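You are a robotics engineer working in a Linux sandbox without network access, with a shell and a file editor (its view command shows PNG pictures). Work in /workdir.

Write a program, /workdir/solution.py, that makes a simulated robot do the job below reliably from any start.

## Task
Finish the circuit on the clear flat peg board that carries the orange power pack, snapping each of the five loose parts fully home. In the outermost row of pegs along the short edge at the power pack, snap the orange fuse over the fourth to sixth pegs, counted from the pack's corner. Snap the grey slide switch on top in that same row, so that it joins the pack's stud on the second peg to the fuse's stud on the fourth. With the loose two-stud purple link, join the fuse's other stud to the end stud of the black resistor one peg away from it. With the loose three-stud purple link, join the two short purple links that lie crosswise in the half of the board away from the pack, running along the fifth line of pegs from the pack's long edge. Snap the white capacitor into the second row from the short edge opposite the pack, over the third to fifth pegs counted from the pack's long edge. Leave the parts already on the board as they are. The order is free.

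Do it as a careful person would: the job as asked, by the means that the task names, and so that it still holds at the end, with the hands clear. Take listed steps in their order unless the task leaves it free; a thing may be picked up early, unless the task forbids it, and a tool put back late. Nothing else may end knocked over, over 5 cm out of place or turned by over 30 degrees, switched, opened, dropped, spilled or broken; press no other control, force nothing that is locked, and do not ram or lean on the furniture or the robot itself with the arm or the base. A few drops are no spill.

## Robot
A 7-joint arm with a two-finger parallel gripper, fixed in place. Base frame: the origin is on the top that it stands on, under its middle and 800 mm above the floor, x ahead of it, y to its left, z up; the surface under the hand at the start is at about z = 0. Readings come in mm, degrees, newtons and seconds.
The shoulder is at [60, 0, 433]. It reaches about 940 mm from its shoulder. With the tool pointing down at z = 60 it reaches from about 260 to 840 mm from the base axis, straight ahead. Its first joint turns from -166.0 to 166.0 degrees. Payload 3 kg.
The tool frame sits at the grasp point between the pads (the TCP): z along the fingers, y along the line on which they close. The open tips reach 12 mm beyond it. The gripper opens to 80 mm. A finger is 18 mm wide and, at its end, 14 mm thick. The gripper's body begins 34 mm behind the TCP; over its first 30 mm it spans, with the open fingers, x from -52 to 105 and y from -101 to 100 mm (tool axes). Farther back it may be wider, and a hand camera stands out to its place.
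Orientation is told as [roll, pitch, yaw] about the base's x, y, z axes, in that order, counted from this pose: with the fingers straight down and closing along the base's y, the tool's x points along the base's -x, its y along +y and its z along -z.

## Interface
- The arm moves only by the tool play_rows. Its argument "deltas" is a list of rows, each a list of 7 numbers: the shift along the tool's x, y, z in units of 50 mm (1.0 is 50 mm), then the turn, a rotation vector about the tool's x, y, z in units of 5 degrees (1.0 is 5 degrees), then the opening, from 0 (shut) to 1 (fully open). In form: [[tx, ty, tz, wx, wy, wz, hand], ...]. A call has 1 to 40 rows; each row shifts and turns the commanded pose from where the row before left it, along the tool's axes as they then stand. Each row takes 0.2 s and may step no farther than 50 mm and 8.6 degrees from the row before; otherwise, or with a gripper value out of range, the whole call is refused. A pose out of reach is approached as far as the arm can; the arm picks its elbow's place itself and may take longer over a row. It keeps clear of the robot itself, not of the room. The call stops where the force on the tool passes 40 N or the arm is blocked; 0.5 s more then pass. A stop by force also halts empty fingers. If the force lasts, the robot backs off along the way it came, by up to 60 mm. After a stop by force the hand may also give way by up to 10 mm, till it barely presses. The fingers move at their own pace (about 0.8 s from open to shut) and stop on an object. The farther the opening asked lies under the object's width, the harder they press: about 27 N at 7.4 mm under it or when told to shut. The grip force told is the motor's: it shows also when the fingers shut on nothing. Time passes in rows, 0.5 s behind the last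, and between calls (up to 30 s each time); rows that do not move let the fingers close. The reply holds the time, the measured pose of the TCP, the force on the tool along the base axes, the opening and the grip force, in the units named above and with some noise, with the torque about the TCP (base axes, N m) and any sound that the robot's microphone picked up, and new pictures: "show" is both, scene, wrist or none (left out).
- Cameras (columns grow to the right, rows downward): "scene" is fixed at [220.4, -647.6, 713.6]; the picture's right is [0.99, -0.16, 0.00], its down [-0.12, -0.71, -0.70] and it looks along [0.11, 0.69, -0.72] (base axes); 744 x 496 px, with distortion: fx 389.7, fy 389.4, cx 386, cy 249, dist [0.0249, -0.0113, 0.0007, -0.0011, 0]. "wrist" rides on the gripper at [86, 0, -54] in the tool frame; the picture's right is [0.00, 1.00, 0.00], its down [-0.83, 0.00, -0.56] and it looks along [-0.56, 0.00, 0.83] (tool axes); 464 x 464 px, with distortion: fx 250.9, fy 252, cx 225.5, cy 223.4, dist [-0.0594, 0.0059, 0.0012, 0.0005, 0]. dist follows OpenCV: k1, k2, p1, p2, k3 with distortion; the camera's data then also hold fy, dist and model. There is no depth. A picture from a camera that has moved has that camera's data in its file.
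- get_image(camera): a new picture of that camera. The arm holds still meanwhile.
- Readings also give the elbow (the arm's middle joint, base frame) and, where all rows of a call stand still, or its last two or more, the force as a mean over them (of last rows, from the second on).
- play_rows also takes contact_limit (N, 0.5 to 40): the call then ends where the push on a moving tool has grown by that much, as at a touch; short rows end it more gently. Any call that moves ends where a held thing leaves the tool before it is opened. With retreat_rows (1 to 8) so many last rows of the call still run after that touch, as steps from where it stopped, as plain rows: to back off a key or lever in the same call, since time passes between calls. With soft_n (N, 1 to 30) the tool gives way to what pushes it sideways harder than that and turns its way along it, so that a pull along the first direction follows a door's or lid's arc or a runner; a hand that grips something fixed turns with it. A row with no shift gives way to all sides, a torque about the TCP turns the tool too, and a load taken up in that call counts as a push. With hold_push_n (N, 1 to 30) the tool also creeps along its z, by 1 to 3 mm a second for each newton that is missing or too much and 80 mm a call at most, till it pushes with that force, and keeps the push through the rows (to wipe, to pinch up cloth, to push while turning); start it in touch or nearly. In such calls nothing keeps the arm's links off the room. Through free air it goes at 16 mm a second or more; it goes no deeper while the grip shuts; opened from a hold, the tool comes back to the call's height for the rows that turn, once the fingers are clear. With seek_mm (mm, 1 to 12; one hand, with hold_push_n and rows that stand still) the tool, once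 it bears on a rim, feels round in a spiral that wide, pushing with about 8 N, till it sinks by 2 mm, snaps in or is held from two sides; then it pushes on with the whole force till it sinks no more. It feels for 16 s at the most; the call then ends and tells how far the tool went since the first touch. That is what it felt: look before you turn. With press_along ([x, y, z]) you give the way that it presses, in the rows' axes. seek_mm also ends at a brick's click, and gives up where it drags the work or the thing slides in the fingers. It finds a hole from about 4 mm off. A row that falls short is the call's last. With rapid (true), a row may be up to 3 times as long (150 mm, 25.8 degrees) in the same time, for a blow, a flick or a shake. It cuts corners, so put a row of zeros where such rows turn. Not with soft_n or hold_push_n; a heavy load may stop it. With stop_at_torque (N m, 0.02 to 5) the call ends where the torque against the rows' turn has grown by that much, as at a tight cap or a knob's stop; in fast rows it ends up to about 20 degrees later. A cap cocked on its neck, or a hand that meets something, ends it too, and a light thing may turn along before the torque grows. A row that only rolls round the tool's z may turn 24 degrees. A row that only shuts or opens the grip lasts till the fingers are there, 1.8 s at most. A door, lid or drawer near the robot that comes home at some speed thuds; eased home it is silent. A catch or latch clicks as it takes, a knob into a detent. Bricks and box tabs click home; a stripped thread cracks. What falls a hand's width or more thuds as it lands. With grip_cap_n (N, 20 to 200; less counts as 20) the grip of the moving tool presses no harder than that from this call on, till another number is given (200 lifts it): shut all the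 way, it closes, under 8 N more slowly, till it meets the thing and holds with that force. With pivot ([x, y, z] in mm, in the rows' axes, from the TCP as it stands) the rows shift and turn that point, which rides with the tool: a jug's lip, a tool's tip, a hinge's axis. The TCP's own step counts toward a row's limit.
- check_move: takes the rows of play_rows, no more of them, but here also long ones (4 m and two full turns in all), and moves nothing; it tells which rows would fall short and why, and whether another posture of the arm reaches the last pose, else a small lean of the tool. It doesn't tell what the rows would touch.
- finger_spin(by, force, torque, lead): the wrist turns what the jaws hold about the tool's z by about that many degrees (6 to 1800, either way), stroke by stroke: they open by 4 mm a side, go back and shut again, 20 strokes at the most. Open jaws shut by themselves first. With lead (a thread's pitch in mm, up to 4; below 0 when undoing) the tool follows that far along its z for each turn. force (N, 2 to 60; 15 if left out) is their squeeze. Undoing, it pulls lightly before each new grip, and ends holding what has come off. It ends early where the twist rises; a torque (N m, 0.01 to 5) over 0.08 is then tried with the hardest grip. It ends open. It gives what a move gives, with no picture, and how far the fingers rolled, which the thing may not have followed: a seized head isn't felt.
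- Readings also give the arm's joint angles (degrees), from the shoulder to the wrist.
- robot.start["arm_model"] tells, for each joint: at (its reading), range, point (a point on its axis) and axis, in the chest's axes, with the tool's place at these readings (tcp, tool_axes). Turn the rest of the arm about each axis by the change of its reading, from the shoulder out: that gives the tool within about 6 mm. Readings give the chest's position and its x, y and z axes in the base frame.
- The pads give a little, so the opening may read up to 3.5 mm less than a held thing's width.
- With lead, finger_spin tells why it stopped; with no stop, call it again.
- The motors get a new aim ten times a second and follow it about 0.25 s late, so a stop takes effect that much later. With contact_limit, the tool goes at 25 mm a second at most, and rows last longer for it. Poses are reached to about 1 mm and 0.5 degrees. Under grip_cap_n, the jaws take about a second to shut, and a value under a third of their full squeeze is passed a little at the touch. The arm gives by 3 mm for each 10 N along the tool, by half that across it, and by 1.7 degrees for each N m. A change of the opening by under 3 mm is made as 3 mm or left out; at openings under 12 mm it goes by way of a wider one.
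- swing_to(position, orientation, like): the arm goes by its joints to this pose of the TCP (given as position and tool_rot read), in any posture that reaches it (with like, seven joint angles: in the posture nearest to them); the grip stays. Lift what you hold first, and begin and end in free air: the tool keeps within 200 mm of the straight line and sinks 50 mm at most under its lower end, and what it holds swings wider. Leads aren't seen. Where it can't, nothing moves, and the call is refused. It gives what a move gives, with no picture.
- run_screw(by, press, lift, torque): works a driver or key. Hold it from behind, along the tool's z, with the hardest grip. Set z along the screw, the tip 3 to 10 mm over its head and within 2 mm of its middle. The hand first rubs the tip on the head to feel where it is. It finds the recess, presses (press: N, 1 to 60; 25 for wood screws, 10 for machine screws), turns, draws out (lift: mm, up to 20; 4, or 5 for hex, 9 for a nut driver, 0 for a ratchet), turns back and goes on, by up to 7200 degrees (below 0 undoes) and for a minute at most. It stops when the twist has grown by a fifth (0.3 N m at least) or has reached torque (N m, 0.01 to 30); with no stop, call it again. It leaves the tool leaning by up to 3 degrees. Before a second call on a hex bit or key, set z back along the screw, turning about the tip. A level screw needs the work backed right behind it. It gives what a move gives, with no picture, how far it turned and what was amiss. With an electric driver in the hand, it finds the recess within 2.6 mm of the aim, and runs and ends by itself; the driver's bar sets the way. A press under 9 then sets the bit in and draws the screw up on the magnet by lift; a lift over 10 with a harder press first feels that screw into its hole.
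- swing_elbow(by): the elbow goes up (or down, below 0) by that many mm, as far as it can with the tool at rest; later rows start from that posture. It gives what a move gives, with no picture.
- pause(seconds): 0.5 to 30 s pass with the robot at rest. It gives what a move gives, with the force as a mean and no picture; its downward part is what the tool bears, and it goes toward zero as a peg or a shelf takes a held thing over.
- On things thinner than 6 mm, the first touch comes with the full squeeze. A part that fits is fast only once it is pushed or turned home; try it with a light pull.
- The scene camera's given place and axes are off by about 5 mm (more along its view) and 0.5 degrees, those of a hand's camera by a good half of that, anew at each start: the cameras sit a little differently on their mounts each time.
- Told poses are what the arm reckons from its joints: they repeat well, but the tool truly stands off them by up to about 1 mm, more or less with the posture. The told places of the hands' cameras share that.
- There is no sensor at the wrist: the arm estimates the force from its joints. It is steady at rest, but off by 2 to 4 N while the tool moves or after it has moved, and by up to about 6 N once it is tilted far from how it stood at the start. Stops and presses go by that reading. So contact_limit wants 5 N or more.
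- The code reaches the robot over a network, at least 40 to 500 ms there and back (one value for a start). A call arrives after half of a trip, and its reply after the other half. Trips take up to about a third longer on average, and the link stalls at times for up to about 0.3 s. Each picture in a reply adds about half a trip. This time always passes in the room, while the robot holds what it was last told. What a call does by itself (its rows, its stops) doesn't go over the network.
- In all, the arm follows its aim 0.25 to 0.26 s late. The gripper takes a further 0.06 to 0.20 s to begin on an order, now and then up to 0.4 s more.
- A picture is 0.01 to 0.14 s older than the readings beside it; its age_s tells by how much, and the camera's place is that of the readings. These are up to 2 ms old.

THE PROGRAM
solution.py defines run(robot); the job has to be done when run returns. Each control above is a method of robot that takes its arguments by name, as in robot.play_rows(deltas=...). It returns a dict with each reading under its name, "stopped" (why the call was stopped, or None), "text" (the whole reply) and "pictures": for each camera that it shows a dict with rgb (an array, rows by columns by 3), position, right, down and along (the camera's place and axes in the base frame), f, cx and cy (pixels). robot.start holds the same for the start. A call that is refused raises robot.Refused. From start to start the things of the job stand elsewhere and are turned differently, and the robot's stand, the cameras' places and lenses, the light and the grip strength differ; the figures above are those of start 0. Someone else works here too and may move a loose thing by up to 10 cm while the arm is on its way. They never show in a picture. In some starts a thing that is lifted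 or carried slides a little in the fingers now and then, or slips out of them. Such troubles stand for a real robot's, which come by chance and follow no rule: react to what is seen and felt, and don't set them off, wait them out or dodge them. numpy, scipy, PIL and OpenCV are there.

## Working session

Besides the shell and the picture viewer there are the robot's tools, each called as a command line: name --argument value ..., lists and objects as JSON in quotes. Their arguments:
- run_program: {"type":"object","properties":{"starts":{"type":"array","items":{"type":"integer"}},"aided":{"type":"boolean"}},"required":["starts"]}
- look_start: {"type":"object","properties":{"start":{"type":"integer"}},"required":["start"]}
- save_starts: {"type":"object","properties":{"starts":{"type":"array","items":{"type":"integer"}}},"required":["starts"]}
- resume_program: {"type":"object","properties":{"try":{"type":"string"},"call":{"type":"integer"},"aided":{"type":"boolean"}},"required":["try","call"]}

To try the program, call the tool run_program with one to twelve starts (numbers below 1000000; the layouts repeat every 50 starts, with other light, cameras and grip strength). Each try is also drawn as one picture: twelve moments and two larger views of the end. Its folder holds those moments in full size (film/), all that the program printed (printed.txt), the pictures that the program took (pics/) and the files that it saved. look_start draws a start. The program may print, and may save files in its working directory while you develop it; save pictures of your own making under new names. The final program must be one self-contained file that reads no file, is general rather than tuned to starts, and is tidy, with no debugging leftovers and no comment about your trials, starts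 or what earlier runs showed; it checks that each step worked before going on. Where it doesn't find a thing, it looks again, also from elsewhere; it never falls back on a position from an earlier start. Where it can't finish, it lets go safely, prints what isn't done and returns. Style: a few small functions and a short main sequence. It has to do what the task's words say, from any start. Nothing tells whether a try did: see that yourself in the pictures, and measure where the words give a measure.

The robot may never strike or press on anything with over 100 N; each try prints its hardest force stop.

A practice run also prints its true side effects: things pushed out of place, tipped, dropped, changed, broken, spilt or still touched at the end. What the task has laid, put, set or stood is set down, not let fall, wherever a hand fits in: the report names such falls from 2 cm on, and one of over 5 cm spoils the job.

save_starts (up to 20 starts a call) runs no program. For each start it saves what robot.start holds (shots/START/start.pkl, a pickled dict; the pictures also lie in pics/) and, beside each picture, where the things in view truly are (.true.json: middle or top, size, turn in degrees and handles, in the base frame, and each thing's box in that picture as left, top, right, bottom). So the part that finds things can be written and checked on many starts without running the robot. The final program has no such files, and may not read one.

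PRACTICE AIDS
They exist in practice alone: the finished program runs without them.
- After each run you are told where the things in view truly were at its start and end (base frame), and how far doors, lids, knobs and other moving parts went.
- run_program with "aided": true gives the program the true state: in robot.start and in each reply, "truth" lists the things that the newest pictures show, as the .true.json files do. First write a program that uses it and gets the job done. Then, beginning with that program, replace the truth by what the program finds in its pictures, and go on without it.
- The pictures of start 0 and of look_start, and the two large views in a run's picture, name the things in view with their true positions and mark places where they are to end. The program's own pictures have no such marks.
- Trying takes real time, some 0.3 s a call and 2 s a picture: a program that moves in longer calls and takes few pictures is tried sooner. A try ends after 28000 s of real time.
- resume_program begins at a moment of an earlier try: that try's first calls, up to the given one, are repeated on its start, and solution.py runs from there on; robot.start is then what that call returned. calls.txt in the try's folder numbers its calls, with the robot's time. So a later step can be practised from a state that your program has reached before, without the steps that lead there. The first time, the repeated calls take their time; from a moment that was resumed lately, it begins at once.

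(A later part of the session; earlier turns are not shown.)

View /workdir/tmp/a.png

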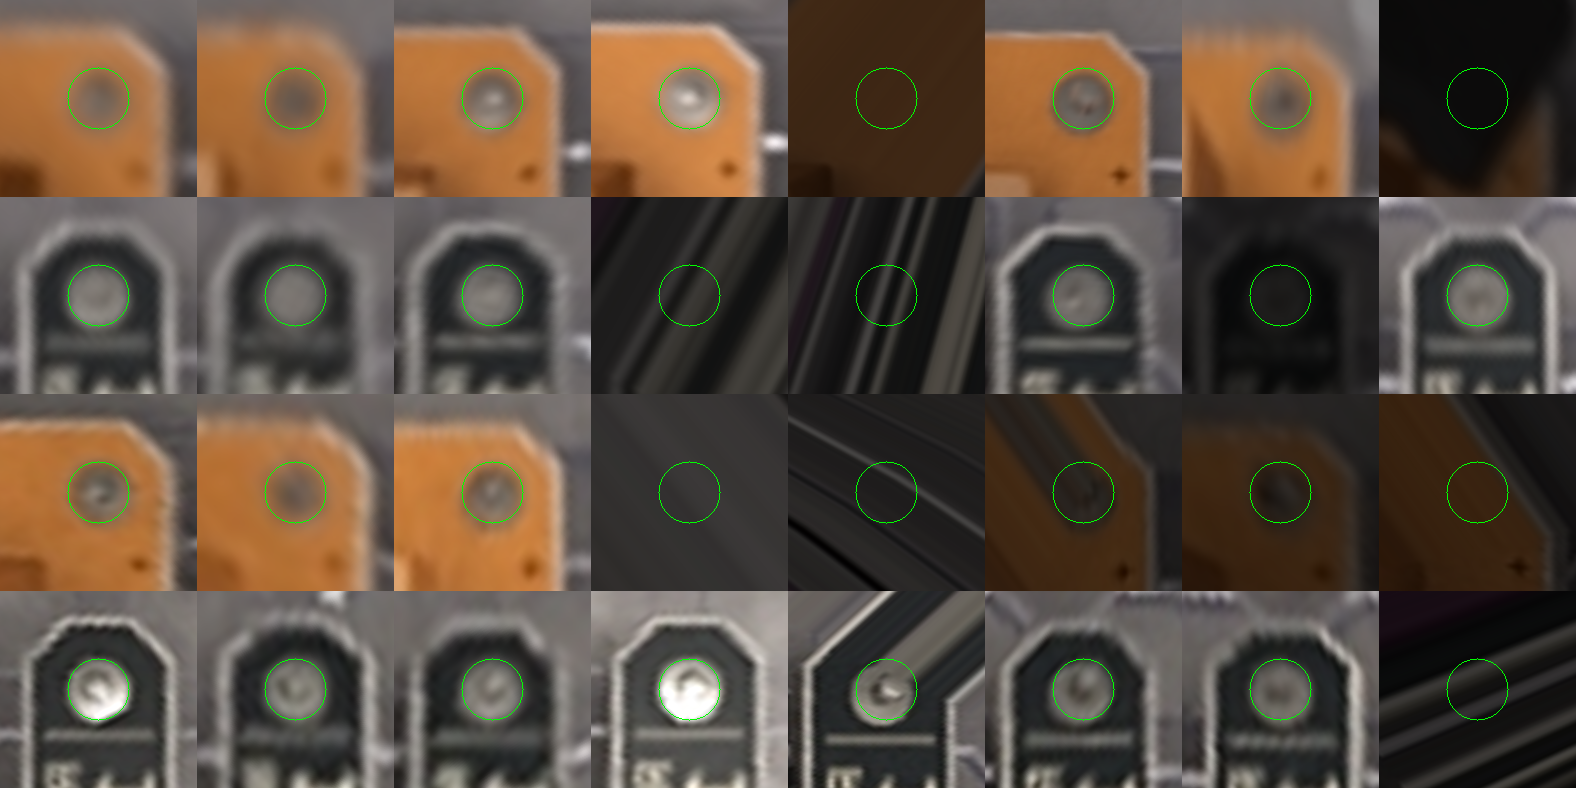

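```bash
cd /workdir && wc -l dev/p*.py && cat dev/p1.py
```

```text
  485 dev/p1.py
  165 dev/p2.py
  494 dev/p3.py
 1144 total
"""Snaps five loose parts into the clear peg board that carries the power pack.

Lengths are in mm, angles in degrees, and a pose is a 4 x 4 matrix. The board's frame lies on the
table under its middle, with y along the long edge and the pack in the corner of negative x and y.
A part's frame lies under its middle, with x along it. The hand's frame lies at the grasp point,
with z up the fingers and the camera on the side of negative x.
"""
import re
from collections import namedtuple
from functools import lru_cache
from itertools import islice

import cv2
import numpy as np
from numpy.linalg import inv, norm
from scipy import ndimage
from scipy.optimize import least_squares
from scipy.spatial import cKDTree
from scipy.spatial.transform import Rotation

Kind = namedtuple("Kind", "length width studs colour ink least", defaults=[None])
Seat = namedtuple("Seat", "name x y turn layer grip after", defaults=[0, None])
Grip = namedtuple("Grip", "at side skew lean across", defaults=[0, 0, 0])

PURPLE, ORANGE, BLACK, GREY = (105, 40, 100), (235, 120, 50), (45, 50, 50), (115, 128, 125)
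WHITE, SILVER, YELLOW = (215, 215, 210), (170, 170, 170), (225, 170, 90)
KINDS = {
    "two-stud link": Kind(42, 13, (-14, 14), PURPLE, None, (0.58, 0.54)),
    "three-stud link": Kind(70, 13, (-28, 0, 28), PURPLE, None, (0.58, 0.54)),
    "fuse": Kind(78, 22, (-28, 28), ORANGE, BLACK, (0.6, 0.45)),
    "switch": Kind(78, 22, (-28, 28), GREY, WHITE, (0.6, 0.33)),
    "capacitor": Kind(78, 22, (-28, 28), WHITE, BLACK, (0.6, 0.58)),
    "resistor": Kind(78, 22, (-28, 28), BLACK, WHITE),
    "tapped resistor": Kind(78, 22, (-28, 0, 28), BLACK, WHITE),
}
FITTED = [
    Seat("resistor", 56, -70, 90, 1), Seat("tapped resistor", 28, -70, 90, 1),
    Seat("tapped resistor", 56, 14, 90, 1), Seat("tapped resistor", -28, 14, 90, 1),
    Seat("three-stud link", -28, -42, 0, 1), Seat("two-stud link", -42, -70, 0, 1),
    Seat("two-stud link", 14, 14, 0, 1), Seat("two-stud link", 42, 70, 0, 1),
    Seat("two-stud link", -28, -28, 90, 2), Seat("two-stud link", 28, -84, 90, 2),
    Seat("two-stud link", 56, -28, 90, 2),
]
WANTED = [
    Seat("fuse", 28, -126, 0, 1, grip=-24),
    Seat("switch", -28, -126, 0, 2, after="fuse"),
    Seat("capacitor", 0, 98, 0, 1),
    Seat("two-stud link", 56, -112, 90, 2, grip=-4, after="fuse"),
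    Seat("three-stud link", 28, 42, 90, 2),
]
BOARD = np.array([97.5, 139.5])  # half its size
PLATE, BODY, STUD = 4.5, 7.5, 2.5  # heights of a part's foot on the board, of the part and of a stud or peg
BLOCKS = [(0, 0, 100, 142, 2.5), (-70, -112, 26, 27, 32), (-88, -98, 32, 45, 72)]  # board, pack, lead: middle, half size, height
FINE = 4  # samples per mm in close matching
BLUR = 0.7  # the camera's blur in pixels

SHOULDER = np.array([60.0, 0.0])
WRIST = (0, 0, 207)
REACH = (305, 748)  # distances of the wrist from the shoulder at which the hand works well
TWIST = (-108, 200)  # the wrist's range about the line from the shoulder
TIP = 11.8  # from the grasp point to the fingertips
GAP = 2.8  # the fingertips stay this far above a held part's foot, clear of the pegs
SAFE = 95  # height at which the empty hand clears all on the board
CARRY = 30  # height of a carried part's foot, clear of the parts on the board
PALM = ([(x, y, 34) for x in (-35, 0, 35) for y in range(-105, 106, 15)]
        + [(x, y, z) for x, z in ((-110, 34), (-70, 34), (52, 40), (52, 150), (52, 210), (52, 270)) for y in (-25, 0, 25)])
HANDLES = np.array(sorted(([x, y, PLATE] for x in range(-91, 92, 7) for y in range(-112, 113, 28)), key=norm))
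ROLL = (50, -24)  # how far the hand can lean either way at the table
ROLL_REACH = (497, 565)  # distances from the shoulder at which it can
TRIES = 8
SHIFTS = sorted(np.mgrid[-350:351:10, -350:351:10].reshape(2, -1).T, key=norm)


class Setback(Exception):
    """A step didn't work out."""


# Geometry

def pose(x=0.0, y=0.0, z=0.0, yaw=0.0, pitch=0.0, roll=0.0):
    T = np.eye(4)
    T[:3, :3] = Rotation.from_euler("xyz", [roll, pitch, yaw], degrees=True).as_matrix()
    T[:3, 3] = x, y, z
    return T


def apply(T, points):
    return np.asarray(points, float) @ T[:3, :3].T + T[:3, 3]


def heading(T):
    return np.degrees(np.arctan2(T[1, 0], T[0, 0]))


def wrap(angle, middle=0.0):
    return (angle - middle + 180) % 360 - 180 + middle


def seated(seat):
    """The pose in the board's frame of a part that is home."""
    return pose(seat.x, seat.y, PLATE + (seat.layer - 1) * BODY, seat.turn)


def grid(half_x, half_y, scale):
    nx, ny = round(half_x * scale), round(half_y * scale)
    y, x = np.mgrid[-ny:ny + 1, -nx:nx + 1] / scale
    return np.dstack([x, y, 0 * x])


def outline(name, T, points):
    """Signed distance of points from the eight-sided outline of a part that lies at T."""
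    kind = KINDS[name]
    x, y, _ = np.moveaxis(abs(apply(inv(T), points)), -1, 0)
    dx, dy = x - kind.length / 2, y - kind.width / 2
    return np.maximum(np.maximum(dx, dy), (dx + dy + 0.275 * kind.width) / np.sqrt(2))


def spine(name, T):
    """Points along the middle line of a part that lies at T."""
    return apply(T, [[x, 0, 0] for x in np.linspace(-0.5, 0.5, 5) * KINDS[name].length])


def apart(name, T, other):
    """How far a part that lies at T is beside another pose at the most, whichever way round it lies."""
    line = spine(name, other)
    return min(norm((spine(name, T) - way)[:, :2], axis=1).max() for way in (line, line[::-1]))


def relief(name, T, points):
    """How high a part that lies at T stands at points or close beside them."""
    x, y, _ = apply(inv(T), points).T
    on_stud = np.any([np.hypot(x - at, y) < 5 for at in KINDS[name].studs], 0)
    return (outline(name, T, points) < 2.5) * (T[2, 3] + BODY + STUD * on_stud)


def fingers(hand, opening):
    """Points all over the fingers' ends."""
    across = opening / 2 + np.linspace(0, 14, 4)
    return apply(hand, [[x, y, z] for x in np.linspace(-9, 9, 5) for y in (*across, *-across) for z in (-TIP, -2, 8)])


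def gripping(grip):
    """The hand's pose in the frame of a part that it grips; a leaning hand has its lowest corner at the place."""
    place = pose(grip.at, grip.across, yaw=grip.side + grip.skew)
    return place @ pose(-grip.lean / 5.5, 0, GAP + grip.lean / 10, pitch=grip.lean) @ pose(z=TIP)


def pinching(lean):
    """The pose of a leaning hand whose fingertips just clear the table, at a link that lies across at the origin."""
    return pose(z=7.3, pitch=lean) @ pose(-2.2, 0, TIP - 2.2)


def grips(name):
    """Ways to grip a part by its sides, or a link by its ends. One that is gripped askew turns square as the fingers shut."""
    steps = int(KINDS[name].length / 6) - 2
    ways = [Grip(3 * step, 0) for step in range(-steps, steps + 1)] + [Grip(0, 0, skew) for skew in (-40, -20, 20, 40)]
    ways += [Grip(0, 90, across=across) for across in (-8, -4, 0, 4, 8) if "link" in name]
    return [way._replace(side=way.side + turn, lean=lean) for way in ways for turn in (0, 180) for lean in (0, 12, 24, 32, 40)]


def span(name, grip):
    return KINDS[name].length if grip.side % 180 else KINDS[name].width


def opening_for(name, grip):
    return span(name, grip) + 8 + 0.8 * abs(grip.skew)


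def is_bare(points, margin):
    """Which points of the board stay clear of all parts, also when the circuit is finished."""
    return np.all([outline(seat.name, seated(seat), points) > margin for seat in FITTED + WANTED], 0)


def off_board(board, points):
    """Signed distance of points from the board's outline."""
    return (abs(apply(inv(board), points)[..., :2]) - BOARD).max(-1)


# Seeing

class View:
    """A picture with its camera; mount is the correction to the camera's told pose."""

    def __init__(self, picture, mount=np.eye(4), on_hand=True):
        self.rgb = np.asarray(picture["rgb"], np.float32)
        self.told = np.eye(4)
        self.told[:3] = np.column_stack([picture[k] for k in ("right", "down", "along", "position")])
        self.camera = self.told @ mount
        self.focal = np.array([picture["f"], picture.get("fy", picture["f"])])
        self.centre = np.array([picture["cx"], picture["cy"]])
        self.dist = picture.get("dist", np.zeros(5))
        self.clear = np.zeros(self.rgb.shape[:2], np.uint8)
        self.clear[3:-3, 3:-3] = 1
        if on_hand:
            self.clear[round(self.centre[1] + 0.24 * self.focal[1]):] = 0

    def project(self, points):
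        local = apply(inv(self.camera), points)
        x, y = np.moveaxis(np.clip(local[..., :2] / np.maximum(local[..., 2:], 1e-3), -3, 3), -1, 0)
        r2 = np.minimum(x * x + y * y, 4.0)
        k1, k2, p1, p2, k3 = self.dist
        gain = 1 + r2 * (k1 + r2 * (k2 + r2 * k3))
        u = x * gain + 2 * p1 * x * y + p2 * (r2 + 2 * x * x)
        v = y * gain + 2 * p2 * x * y + p1 * (r2 + 2 * y * y)
        return np.stack([u, v], -1) * self.focal + self.centre

    def pixels(self, points):
        """The rows and the columns of points."""
        u, v = np.moveaxis(self.project(points).round().clip(0, np.array(self.clear.shape[::-1]) - 1).astype(int), -1, 0)
        return v, u

    def shows(self, points):
        return self.clear[self.pixels(points)] > 0

    def mask(self, name, T, clear):
        """Marks the pixels of a part as fit or unfit for use."""
        x, y = KINDS[name].length / 2 + 4, KINDS[name].width / 2 + 6
        corners = self.project(apply(T, [[x, y, BODY], [x, -y, BODY], [-x, -y, BODY], [-x, y, BODY]]))
        cv2.fillConvexPoly(self.clear, corners.astype(np.int32), int(clear))

    def sample(self, points):
        pixels = self.project(points).astype(np.float32)
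        return cv2.remap(self.rgb, pixels, None, cv2.INTER_CUBIC, borderMode=cv2.BORDER_REPLICATE)

    def purple(self, points):
        """For each point: 1 if it looks purple, -1 if it doesn't, 0 if the view doesn't show it."""
        r, g, b = np.moveaxis(np.log(cv2.GaussianBlur(self.rgb, (0, 0), 0.8) + 20), -1, 0)
        hue = np.minimum(r - g - np.median(r - g), 1.5 * (b - g - np.median(b - g)))
        return np.where(hue[self.pixels(points)] > 0.14, 1, -1) * self.shows(points)


def paint(image, points, name, T, scale):
    """Draws the top face of a part that lies at T into an image whose pixels lie at points."""
    kind = KINDS[name]
    x, y, _ = np.moveaxis(apply(inv(T), points), -1, 0)

    def fill(distance, colour):
        cover = np.clip(0.5 - distance * scale, 0, 1)[..., None]
        image[:] = image * (1 - cover) + cover * colour

    def bar(at, half_x, half_y):
        return np.maximum(abs(x - at) - half_x, abs(y) - half_y)

    edge = outline(name, T, points)
    if kind.ink:
        fill(edge, WHITE)
        fill(edge + 1.0, kind.colour)
        for at in (-21.25, 21.25):
            fill(bar(at, 0.4, 7.7), kind.ink)
    else:
        fill(edge, kind.colour)
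        for at in np.add.outer(kind.studs[1:], (-17, -14, -11)).ravel():
            fill(bar(at, 0.7, 4.6), YELLOW)
    if name == "switch":
        fill(bar(0, 9, 4.5), BLACK)
    for at in kind.studs:
        fill(np.hypot(x - at, y) - 4.5, SILVER)


def tones(image, wide):
    """Local contrast in brightness and in two hues, free of exposure, shadow and colour cast."""
    r, g, b = np.moveaxis(np.log(np.maximum(image, 0) + 20), -1, 0)
    tone = np.dstack([(r + g + b) / 3, 3 * ((r + b) / 2 - g), 1.5 * (r - b)]).astype(np.float32)
    return cv2.GaussianBlur(tone, (0, 0), 0.6) - cv2.GaussianBlur(tone, (0, 0), wide)


@lru_cache(None)
def pattern(name, yaw, ground):
    """The tones of the board or of a part as seen from afar, and where they count."""
    step, half = (4, 152) if name == "board" else (2, 60)
    points = apply(pose(yaw=-yaw), grid(half, half, 1))
    x, y, _ = np.moveaxis(points, -1, 0)
    image = np.full(points.shape, ground, np.float32)
    if name == "board":
        image[(abs(x + 70) < 23) & (abs(y + 112) < 24) | (abs(x + 81) < 12) & (abs(y + 86) < 26)] = ORANGE
        for seat in FITTED:
            paint(image, points, seat.name, seated(seat), 1)
        inside = (abs(x) < 100) & (abs(y + 20) < 125)
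    else:
        paint(image, points, name, pose(), 1)
        if name == "capacitor":
            image[(abs(x) < 20) & (abs(y) < 2)] = 150
        inside = outline(name, pose(), points) < 10
    mask = inside[::step, ::step].astype(np.float32)
    image = tones(cv2.GaussianBlur(image, (0, 0), 1.3)[::step, ::step], 4.5) * mask[..., None]
    return image / norm(image), mask


def spot(view, name, height):
    """Rough poses at which the board or a part may lie in a view, best first, each with its score."""
    step, yaws = (4, range(0, 360, 5)) if name == "board" else (2, range(0, 180, 10))
    middle = SHOULDER if name == "board" else view.camera[:2, 3]
    points = apply(pose(*middle, height), grid(250 * step, 250 * step, 1 / step))
    detail = np.sqrt(abs(np.linalg.det(np.stack(np.gradient(view.project(points), axis=(0, 1)), -1))))
    valid = view.shows(points) & (detail > 0.4) & (detail < 20)
    if not valid.any():
        return []
    left, top, w, h = cv2.boundingRect(valid.astype(np.uint8))
    valid, points = valid[top:top + h, left:left + w], points[top:top + h, left:left + w]
    image = tones(view.sample(points), 4.5) * valid[..., None]
    energy = (image ** 2).sum(-1) + 0.04 ** 2
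    best, turn = np.zeros(valid.shape), np.zeros(valid.shape)
    for yaw in yaws:
        for ground in (135, 330) if name == "capacitor" else (150,):
            model, mask = pattern(name, yaw, ground)
            score = sum(cv2.filter2D(image[..., c], -1, model[..., c], borderType=0) for c in range(3))
            score /= np.sqrt(cv2.filter2D(energy, -1, mask))
            turn[score > best] = yaw
            best = np.maximum(best, score)
    tops = (best == cv2.dilate(best, np.ones((21, 21)))) & (best > 0.25) & valid
    hits = [(score, pose(x, y, 0, yaw)) for score, (x, y, _), yaw in zip(best[tops], points[tops], turn[tops])]
    return sorted(hits, key=lambda hit: -hit[0])


def edges(image):
    """Edge strength and direction, the same whichever side is the brighter."""
    gy, gx = np.gradient(cv2.GaussianBlur(np.sqrt(np.maximum(image, 0)), (0, 0), 1.0), axis=(0, 1))
    field = np.dstack([(gx * gx - gy * gy).sum(-1), (2 * gx * gy).sum(-1)])
    return (field / (norm(field, axis=-1, keepdims=True) + 1e-9) ** 0.65).astype(np.float32)


@lru_cache(None)
def face(name, margin, scale):
    points = grid(KINDS[name].length / 2 + margin, KINDS[name].width / 2 + margin, scale)
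    image = np.full(points.shape, 140 if scale == FINE else 100, np.float32)
    paint(image, points, name, pose(), scale)
    return image


def expected_edges(view, name, T, at, margin, scale):
    """The edges of a part's face, blurred as the view blurs them at a place along it."""
    pixels = view.project(apply(T, [[at, 0, BODY], [at + 1, 0, BODY], [at, 1, BODY]]))
    blur = np.minimum(BLUR * scale / (norm(pixels[1:] - pixels[0], axis=1) + 1e-6), 10)
    return edges(cv2.GaussianBlur(face(name, margin, scale), (0, 0), blur[0], sigmaY=blur[1]))


def seen_edges(view, name, T, margin, scale):
    points = grid(KINDS[name].length / 2 + margin, KINDS[name].width / 2 + margin, scale)
    return edges(view.sample(apply(T @ pose(z=BODY), points)))


def match(seen, model):
    """The best score of the model in what is seen, and its offset from the middle in samples."""
    scores = cv2.matchTemplate(seen, model, cv2.TM_CCORR_NORMED)
    j, i = np.unravel_index(scores.argmax(), scores.shape)
    if not (0 < i < scores.shape[1] - 1 and 0 < j < scores.shape[0] - 1):
        return 0.0, np.zeros(2)
    top = [(a - c) / (2 * (a - 2 * b + c) - 1e-9) for a, b, c in (scores[j, i - 1:i + 2], scores[j - 1:j + 2, i])]
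    return scores[j, i], np.array([i, j]) + top - (np.array(scores.shape[::-1]) - 1) / 2


def shape_fit(view, name, T):
    """Turns and shifts a rough pose till the part's edges match best; gives the score and the pose."""
    model = expected_edges(view, name, T, 0, 7, 2)
    fits = []
    for yaw in range(-45, 46, 3):
        score, shift = match(seen_edges(view, name, T @ pose(yaw=yaw), 17, 2), model)
        fits.append((score, T @ pose(yaw=yaw) @ pose(*shift / 2)))
    return max(fits, key=lambda fit: fit[0])


def is_underside(view, name, T):
    """Whether a link is plain purple where its face has stripes."""
    stripes = [[at - 14 + x, y, BODY] for at in KINDS[name].studs[1:] for x in (-2, 0, 2) for y in (-2, 0, 2)]
    return view.purple(apply(T, stripes)).sum() > 0


def likeness(views, name, T):
    """How well a part's edges match, on average, in the views that show its face."""
    shown = [view for view in views if view.shows(spine(name, T)).all() and not is_underside(view, name, T)]
    scores = [match(seen_edges(view, name, T, 6, 2), expected_edges(view, name, T, 0, 3, 2))[0] for view in shown]
    return sum(scores) / max(len(scores), 2)


def resembles(views, name, T):
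    """Whether the views show a part at T. A link has to be purple, and not just one half of a longer link."""
    bands = [[at - x, y, BODY] for at in KINDS[name].studs[1:] for x in (6.5, 21.5) for y in range(-4, 5, 2)]
    if "link" in name and sum(view.purple(apply(T, bands)).sum() for view in views) <= 0:
        return False
    longer = [1.1 * likeness(views, "three-stud link", T @ pose(x)) for x in (-14, 14) if name == "two-stud link"]
    return likeness(views, name, T) > max([0.46] + longer)


def is_on_edge(views, name, T):
    """Whether a link rests on one of its long edges, with its face aslant."""
    flat, *aslant = (likeness(views, name, T @ pose(z=BODY, roll=roll) @ pose(z=-BODY)) for roll in (0, -45, 45))
    return max(aslant) > flat


def recognise(view, name, wanted):
    """The whole parts of a kind in a view, at poses that are wanted, as (score, pose), best first."""
    kind, found = KINDS[name], []
    ends = [[side * (kind.length / 2 + 10), 0, BODY] for side in (-1, 1)]
    for tone, rough in [hit for hit in spot(view, name, 5) if hit[0] > kind.least[0] and wanted(hit[1])][:4]:
        shape, T = shape_fit(view, name, rough)
        if shape > kind.least[1] and view.shows(apply(T, ends)).all() and not is_underside(view, name, T):
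            found.append((tone + shape, T))
    return sorted(found, key=lambda hit: -hit[0])


def stray_link(views, name, place, known, wanted):
    """The rough pose of a link at wanted points near a place, whichever face is up, that isn't known; or None."""
    for view in views:
        for other, T in known:
            if "link" in other:
                view.mask(other, T, False)
    points = apply(pose(*place[:2, 3]), [grid(120, 120, 0.6) + (0, 0, z) for z in range(2, 34, 2)])
    votes = np.array([view.purple(points) for view in views])
    purple = (votes.sum(0) >= 2) & wanted(points[0])
    lumps = ndimage.label(ndimage.binary_dilation(purple, iterations=4))[0] * purple
    sizes = np.bincount(lumps[purple], minlength=1)
    if sizes.max() < 20:
        return None
    lump = points[lumps == sizes.argmax()]
    x, y, z = lump.mean(0)
    dx, dy = np.linalg.eigh(np.cov(lump[:, :2].T))[1][:, 1]
    turn = wrap(2 * np.degrees(np.arctan2(dy, dx)), 2 * heading(place)) / 2
    T = pose(x, y, max(z - 9, 0), turn)
    along, across, _ = apply(inv(T), points[(votes > 0).sum(0) >= 2]).T
    ends = np.percentile(along[(abs(along) < 0.8 * KINDS[name].length) & (abs(across) < 4)], (2, 98))
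    share = np.ptp(ends) / KINDS[name].length
    return T @ pose(ends.mean() * (share < 1.1)) if share > 0.4 else None


def marks(name):
    """The studs and printed lines of a part: place along it, half length and half width."""
    kind = KINDS[name]
    lines = [(at, 2, 12.5) for at in (-21.25, 21.25)] if kind.ink else [(at - 14, 5.5, 7.5) for at in kind.studs[1:]]
    return lines + [(at, 5.5, 5.5) for at in kind.studs]


def sight(view, parts, T, play):
    """Seeks each open mark of parts, given in the frame T, within play; gives rows of place, pixel and score."""
    found = []
    for name, place in parts:
        seen = seen_edges(view, name, T @ place, 3 + play, FINE)
        for at, half_x, half_y in marks(name):
            point = apply(place, [at, 0, BODY])
            covered = any(above[2, 3] > place[2, 3] and outline(other, above, point) < 5 for other, above in parts)
            if covered or not view.shows(apply(T @ place, [[at - half_x, 0, BODY], [at + half_x, 0, BODY]])).all():
                continue
            model = expected_edges(view, name, T @ place, at, 3, FINE)
            left, right = (round(model.shape[1] // 2 + (at + side * half_x) * FINE) for side in (-1, 1))
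            top, bottom = (round(model.shape[0] // 2 + side * half_y * FINE) for side in (-1, 1))
            more = 2 * play * FINE + 1
            score, shift = match(seen[top:bottom + more, left:right + more], model[top:bottom + 1, left:right + 1])
            found.append([*point, *view.project(apply(T @ place, [at, 0, BODY] + np.append(shift / FINE, 0))), score])
    return np.reshape(found, (-1, 6))


def refine(views, parts, T, freedom, plays, mount_freedom=np.zeros(6)):
    """Fits the frame T of some parts, and the camera's mount if it is free, to the parts' marks.

    The freedoms tell how far each pose may be off. Gives the frame and, for each view, which marks agree.
    """
    scale = np.concatenate([freedom, mount_freedom])
    cameras = [view.camera for view in views]

    def misses(change):
        for view, camera, found in zip(views, cameras, sightings):
            view.camera = camera @ pose(*(change * scale)[6:])
            yield view.project(apply(T @ pose(*(change * scale)[:6]), found[:, :3])) - found[:, 3:5]

    def residuals(change, tolerance):
        weights = np.maximum(np.concatenate(sightings)[:, 5:] - 0.3, 0.01) / 0.2
        miss = np.concatenate(list(misses(change)))
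        return np.append(weights * miss / (1 + (norm(miss, axis=1, keepdims=True) / tolerance) ** 2) ** 0.45, change)

    change = np.zeros(12)
    for play in plays:
        sightings = [sight(view, parts, T @ pose(*(change * scale)[:6]), play) for view in views]
        for tolerance in (10.0, 3.0, 1.0):
            change = least_squares(residuals, change, args=[tolerance]).x
        agree = [(norm(miss, axis=1) < 1.6) & (found[:, 5] > 0.4) for miss, found in zip(misses(change), sightings)]
    return T @ pose(*(change * scale)[:6]), agree


def dark_places(views, board):
    """Places round the board where the views show something dark in place of the bare table."""
    points = apply(pose(*board[:2, 3]), grid(600, 600, 0.1))
    shown = np.array([view.shows(points) for view in views])
    greys = np.array([cv2.medianBlur(view.sample(points).mean(-1).clip(0, 255).astype(np.uint8), 5) for view in views])
    votes = (np.where(greys > 0.55 * np.median(greys[shown]), 1, -1) * shown).sum(0)
    return points[(votes < 0) & (off_board(board, points) > 10)]
```

```bash
cd /workdir && cat dev/p2.py
```

```text
# Moving

def polar(T):
    """A hand pose about the shoulder: distance, bearing, height, twist, pitch and roll."""
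    x, y = T[:2, 3] - SHOULDER
    bearing = np.degrees(np.arctan2(y, x))
    roll, pitch, yaw = Rotation.from_matrix(T[:3, :3]).as_euler("xyz", degrees=True)
    return np.array([np.hypot(x, y), bearing, T[2, 3], wrap(yaw - bearing, np.mean(TWIST)), pitch, roll])


def from_polar(distance, bearing, height, twist=0.0, pitch=0.0, roll=0.0):
    return pose(*SHOULDER, yaw=bearing) @ pose(distance, 0, height, twist, pitch, roll)


def route(start, goal, step=35.0):
    """Hand poses from start to goal that curve round the robot and keep the wrist in its range."""
    first, last = polar(start), polar(goal)
    change = last - first
    length = norm([change[0], change[2], np.radians(change[1]) * max(first[0], last[0])])
    turn = abs(change[1] + change[3]) + norm(change[4:])
    count = int(max(length / step, turn / 7)) + 1
    return [from_polar(*(first + change * (i + 1) / count)) for i in range(count)]


def at_height(T, height):
    return pose(z=height - T[2, 3]) @ T


def perch(T, height=150, twist=None):
    """The upright hand pose high above a pose, or as near to that as the arm reaches."""
    distance, bearing, _, own_twist, _, _ = polar(T)
    return from_polar(np.clip(distance, 355, 730), bearing, height, own_twist if twist is None else twist)


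def pressings(point, shift):
    """Hand poses that can press on a point all along a shift, leaning where it is too near or too far."""
    near, far = sorted(norm(point[:2] + part * shift - SHOULDER) for part in (0, 1))
    bearing = polar(pose(*point[:2] + shift / 2))[1]
    if far > 735:
        ways = [(175, np.interp(far, [735, 800], [0, 16]))]
    elif near < 315:
        ways = [(0, np.interp(near, [200, 315], [28, 0]))]
    else:
        ways = [(twist, 0) for twist in (0, 90, 175, -85)]
    return [pose(*point, bearing + twist, lean) @ pose(-min(lean, 8), 0, TIP) for twist, lean in ways]


class Arm:
    def __init__(self, robot):
        self.robot, self.reply = robot, robot.start
        self.opening = 80.0
        self.latched = 0

    @property
    def hand(self):
        return pose(*self.reply["position"], *self.reply["tool_rot"][::-1])

    @property
    def force(self):
        return np.array(self.reply["force"], float)

    def rows(self, path):
        tool = np.diag([-1.0, 1, -1, 1])
        steps = [tool @ inv(start) @ end @ tool for start, end in zip([self.hand] + path, path)]
        turns = [Rotation.from_matrix(step[:3, :3]).as_rotvec(degrees=True) for step in steps]
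        return [np.r_[step[:3, 3] / 50, turn / 5, self.opening / 80].tolist() for step, turn in zip(steps, turns)]

    def play(self, path, **options):
        """Runs through hand poses, counting the parts heard to latch and unlatch; gives why the arm stopped early, or None."""
        rows = self.rows(path)
        for i in range(0, len(rows), 40):
            self.reply = self.robot.play_rows(deltas=rows[i:i + 40], **options)
            sounds = "".join(re.findall(r"heard:.*", self.reply["text"]))
            self.latched += sounds.count("snap") - sounds.count("pop")
            if self.reply["stopped"]:
                break
        return self.reply["stopped"]

    def move(self, goal, within=3.0):
        """Goes to a pose and corrects what is left of the error."""
        ends = np.array([[-30, 0, 0], [30, 0, 0]])
        for _ in range(4):
            stopped = self.play(route(self.hand, goal) + [goal])
            if stopped:
                raise Setback(stopped)
            error = abs(apply(self.hand, ends) - apply(goal, ends)).max()
            if error < within:
                return
        if error > 5:
            raise Setback("a pose is out of reach")

    def rise(self, height=SAFE):
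        if self.hand[2, 3] < height - 3:
            self.move(at_height(self.hand, height), within=5.0)

    def swing(self, goal):
        """Goes from one perch to another by the joints, which keeps the elbow upright; gives whether it has."""
        _, bearing, _, twist, _, _ = polar(goal)
        try:
            self.reply = self.robot.swing_to(position=goal[:3, 3].tolist(), orientation=[0, 0, float(heading(goal))],
                                             like=[float(bearing), 20, 0, 130, 0, 30, float(-twist)])
        except self.robot.Refused:
            return False
        return not self.reply["stopped"]

    def leave_mast(self):
        """Comes away from the stand's mast. If the forearm lies round it, the hand passes behind it and rises first."""
        _, bearing, height, _, _, _ = polar(self.hand)
        detour = [(480, bearing, height), (480, 170, height)] + [(400, 180, 500, 0, -15), (330, 180, 650, 0, -30)] * 4
        while bearing > 90 and not self.swing(from_polar(480, 80, 280)) and detour:
            self.play(route(self.hand, from_polar(*detour.pop(0))))

    def soar(self, goal):
        """Takes the empty hand to a perch."""
        self.rise()
        if self.hand[2, 3] < 135:
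            self.move(perch(self.hand), within=5.0)
        if not self.swing(goal):
            self.move(goal, within=5.0)

    def approach(self, goal, opening):
        """Takes the empty hand down to a pose from the perch above it."""
        self.soar(perch(goal))
        self.opening = float(opening)
        self.travel(goal, SAFE)

    def travel(self, goal, height):
        """Goes to a pose by way of a height."""
        self.rise(height)
        self.move(at_height(goal, max(height, goal[2, 3])), within=5.0)
        if goal[2, 3] < height:
            self.move(goal, within=2.0)

    def touch(self, goal):
        """Creeps toward a pose till the hand meets something; gives whether it has."""
        return bool(self.play(route(self.hand, goal, 1.0), contact_limit=6.5))

    def open(self, opening):
        self.opening = float(opening)
        self.play([self.hand] * 5)

    def press(self, goal, aslant):
        """Pushes down toward a pose till a snap or 28 N, then eases off. Aslant is the sideways share of the push."""
        rest, latched, sunk = self.force, self.latched, np.zeros(3)
        self.touch(goal)
        for _ in range(25):
            push = self.force - rest
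            if self.latched > latched or push[2] > 28:
                break
            step = np.append(0.2 * (push[:2] + aslant * push[2]), -1.5)
            sunk += step
            self.play([pose(*step) @ self.hand] * 2)
        eased = pose(*-sunk) @ self.hand
        self.play(route(self.hand, eased, 4.0) + [pose(z=15) @ eased])

    def drag(self, start, shift):
        """Presses the fingers down at a pose and slides what lies there over the table."""
        self.move(pose(z=14) @ start)
        if not self.touch(pose(z=-5) @ start):
            raise Setback("there was nothing to slide")
        self.play([self.hand] * 5, hold_push_n=13)
        self.play([pose(*shift * part) @ self.hand for part in np.linspace(0, 1, int(norm(shift) / 5) + 2)])
        self.rise()
```

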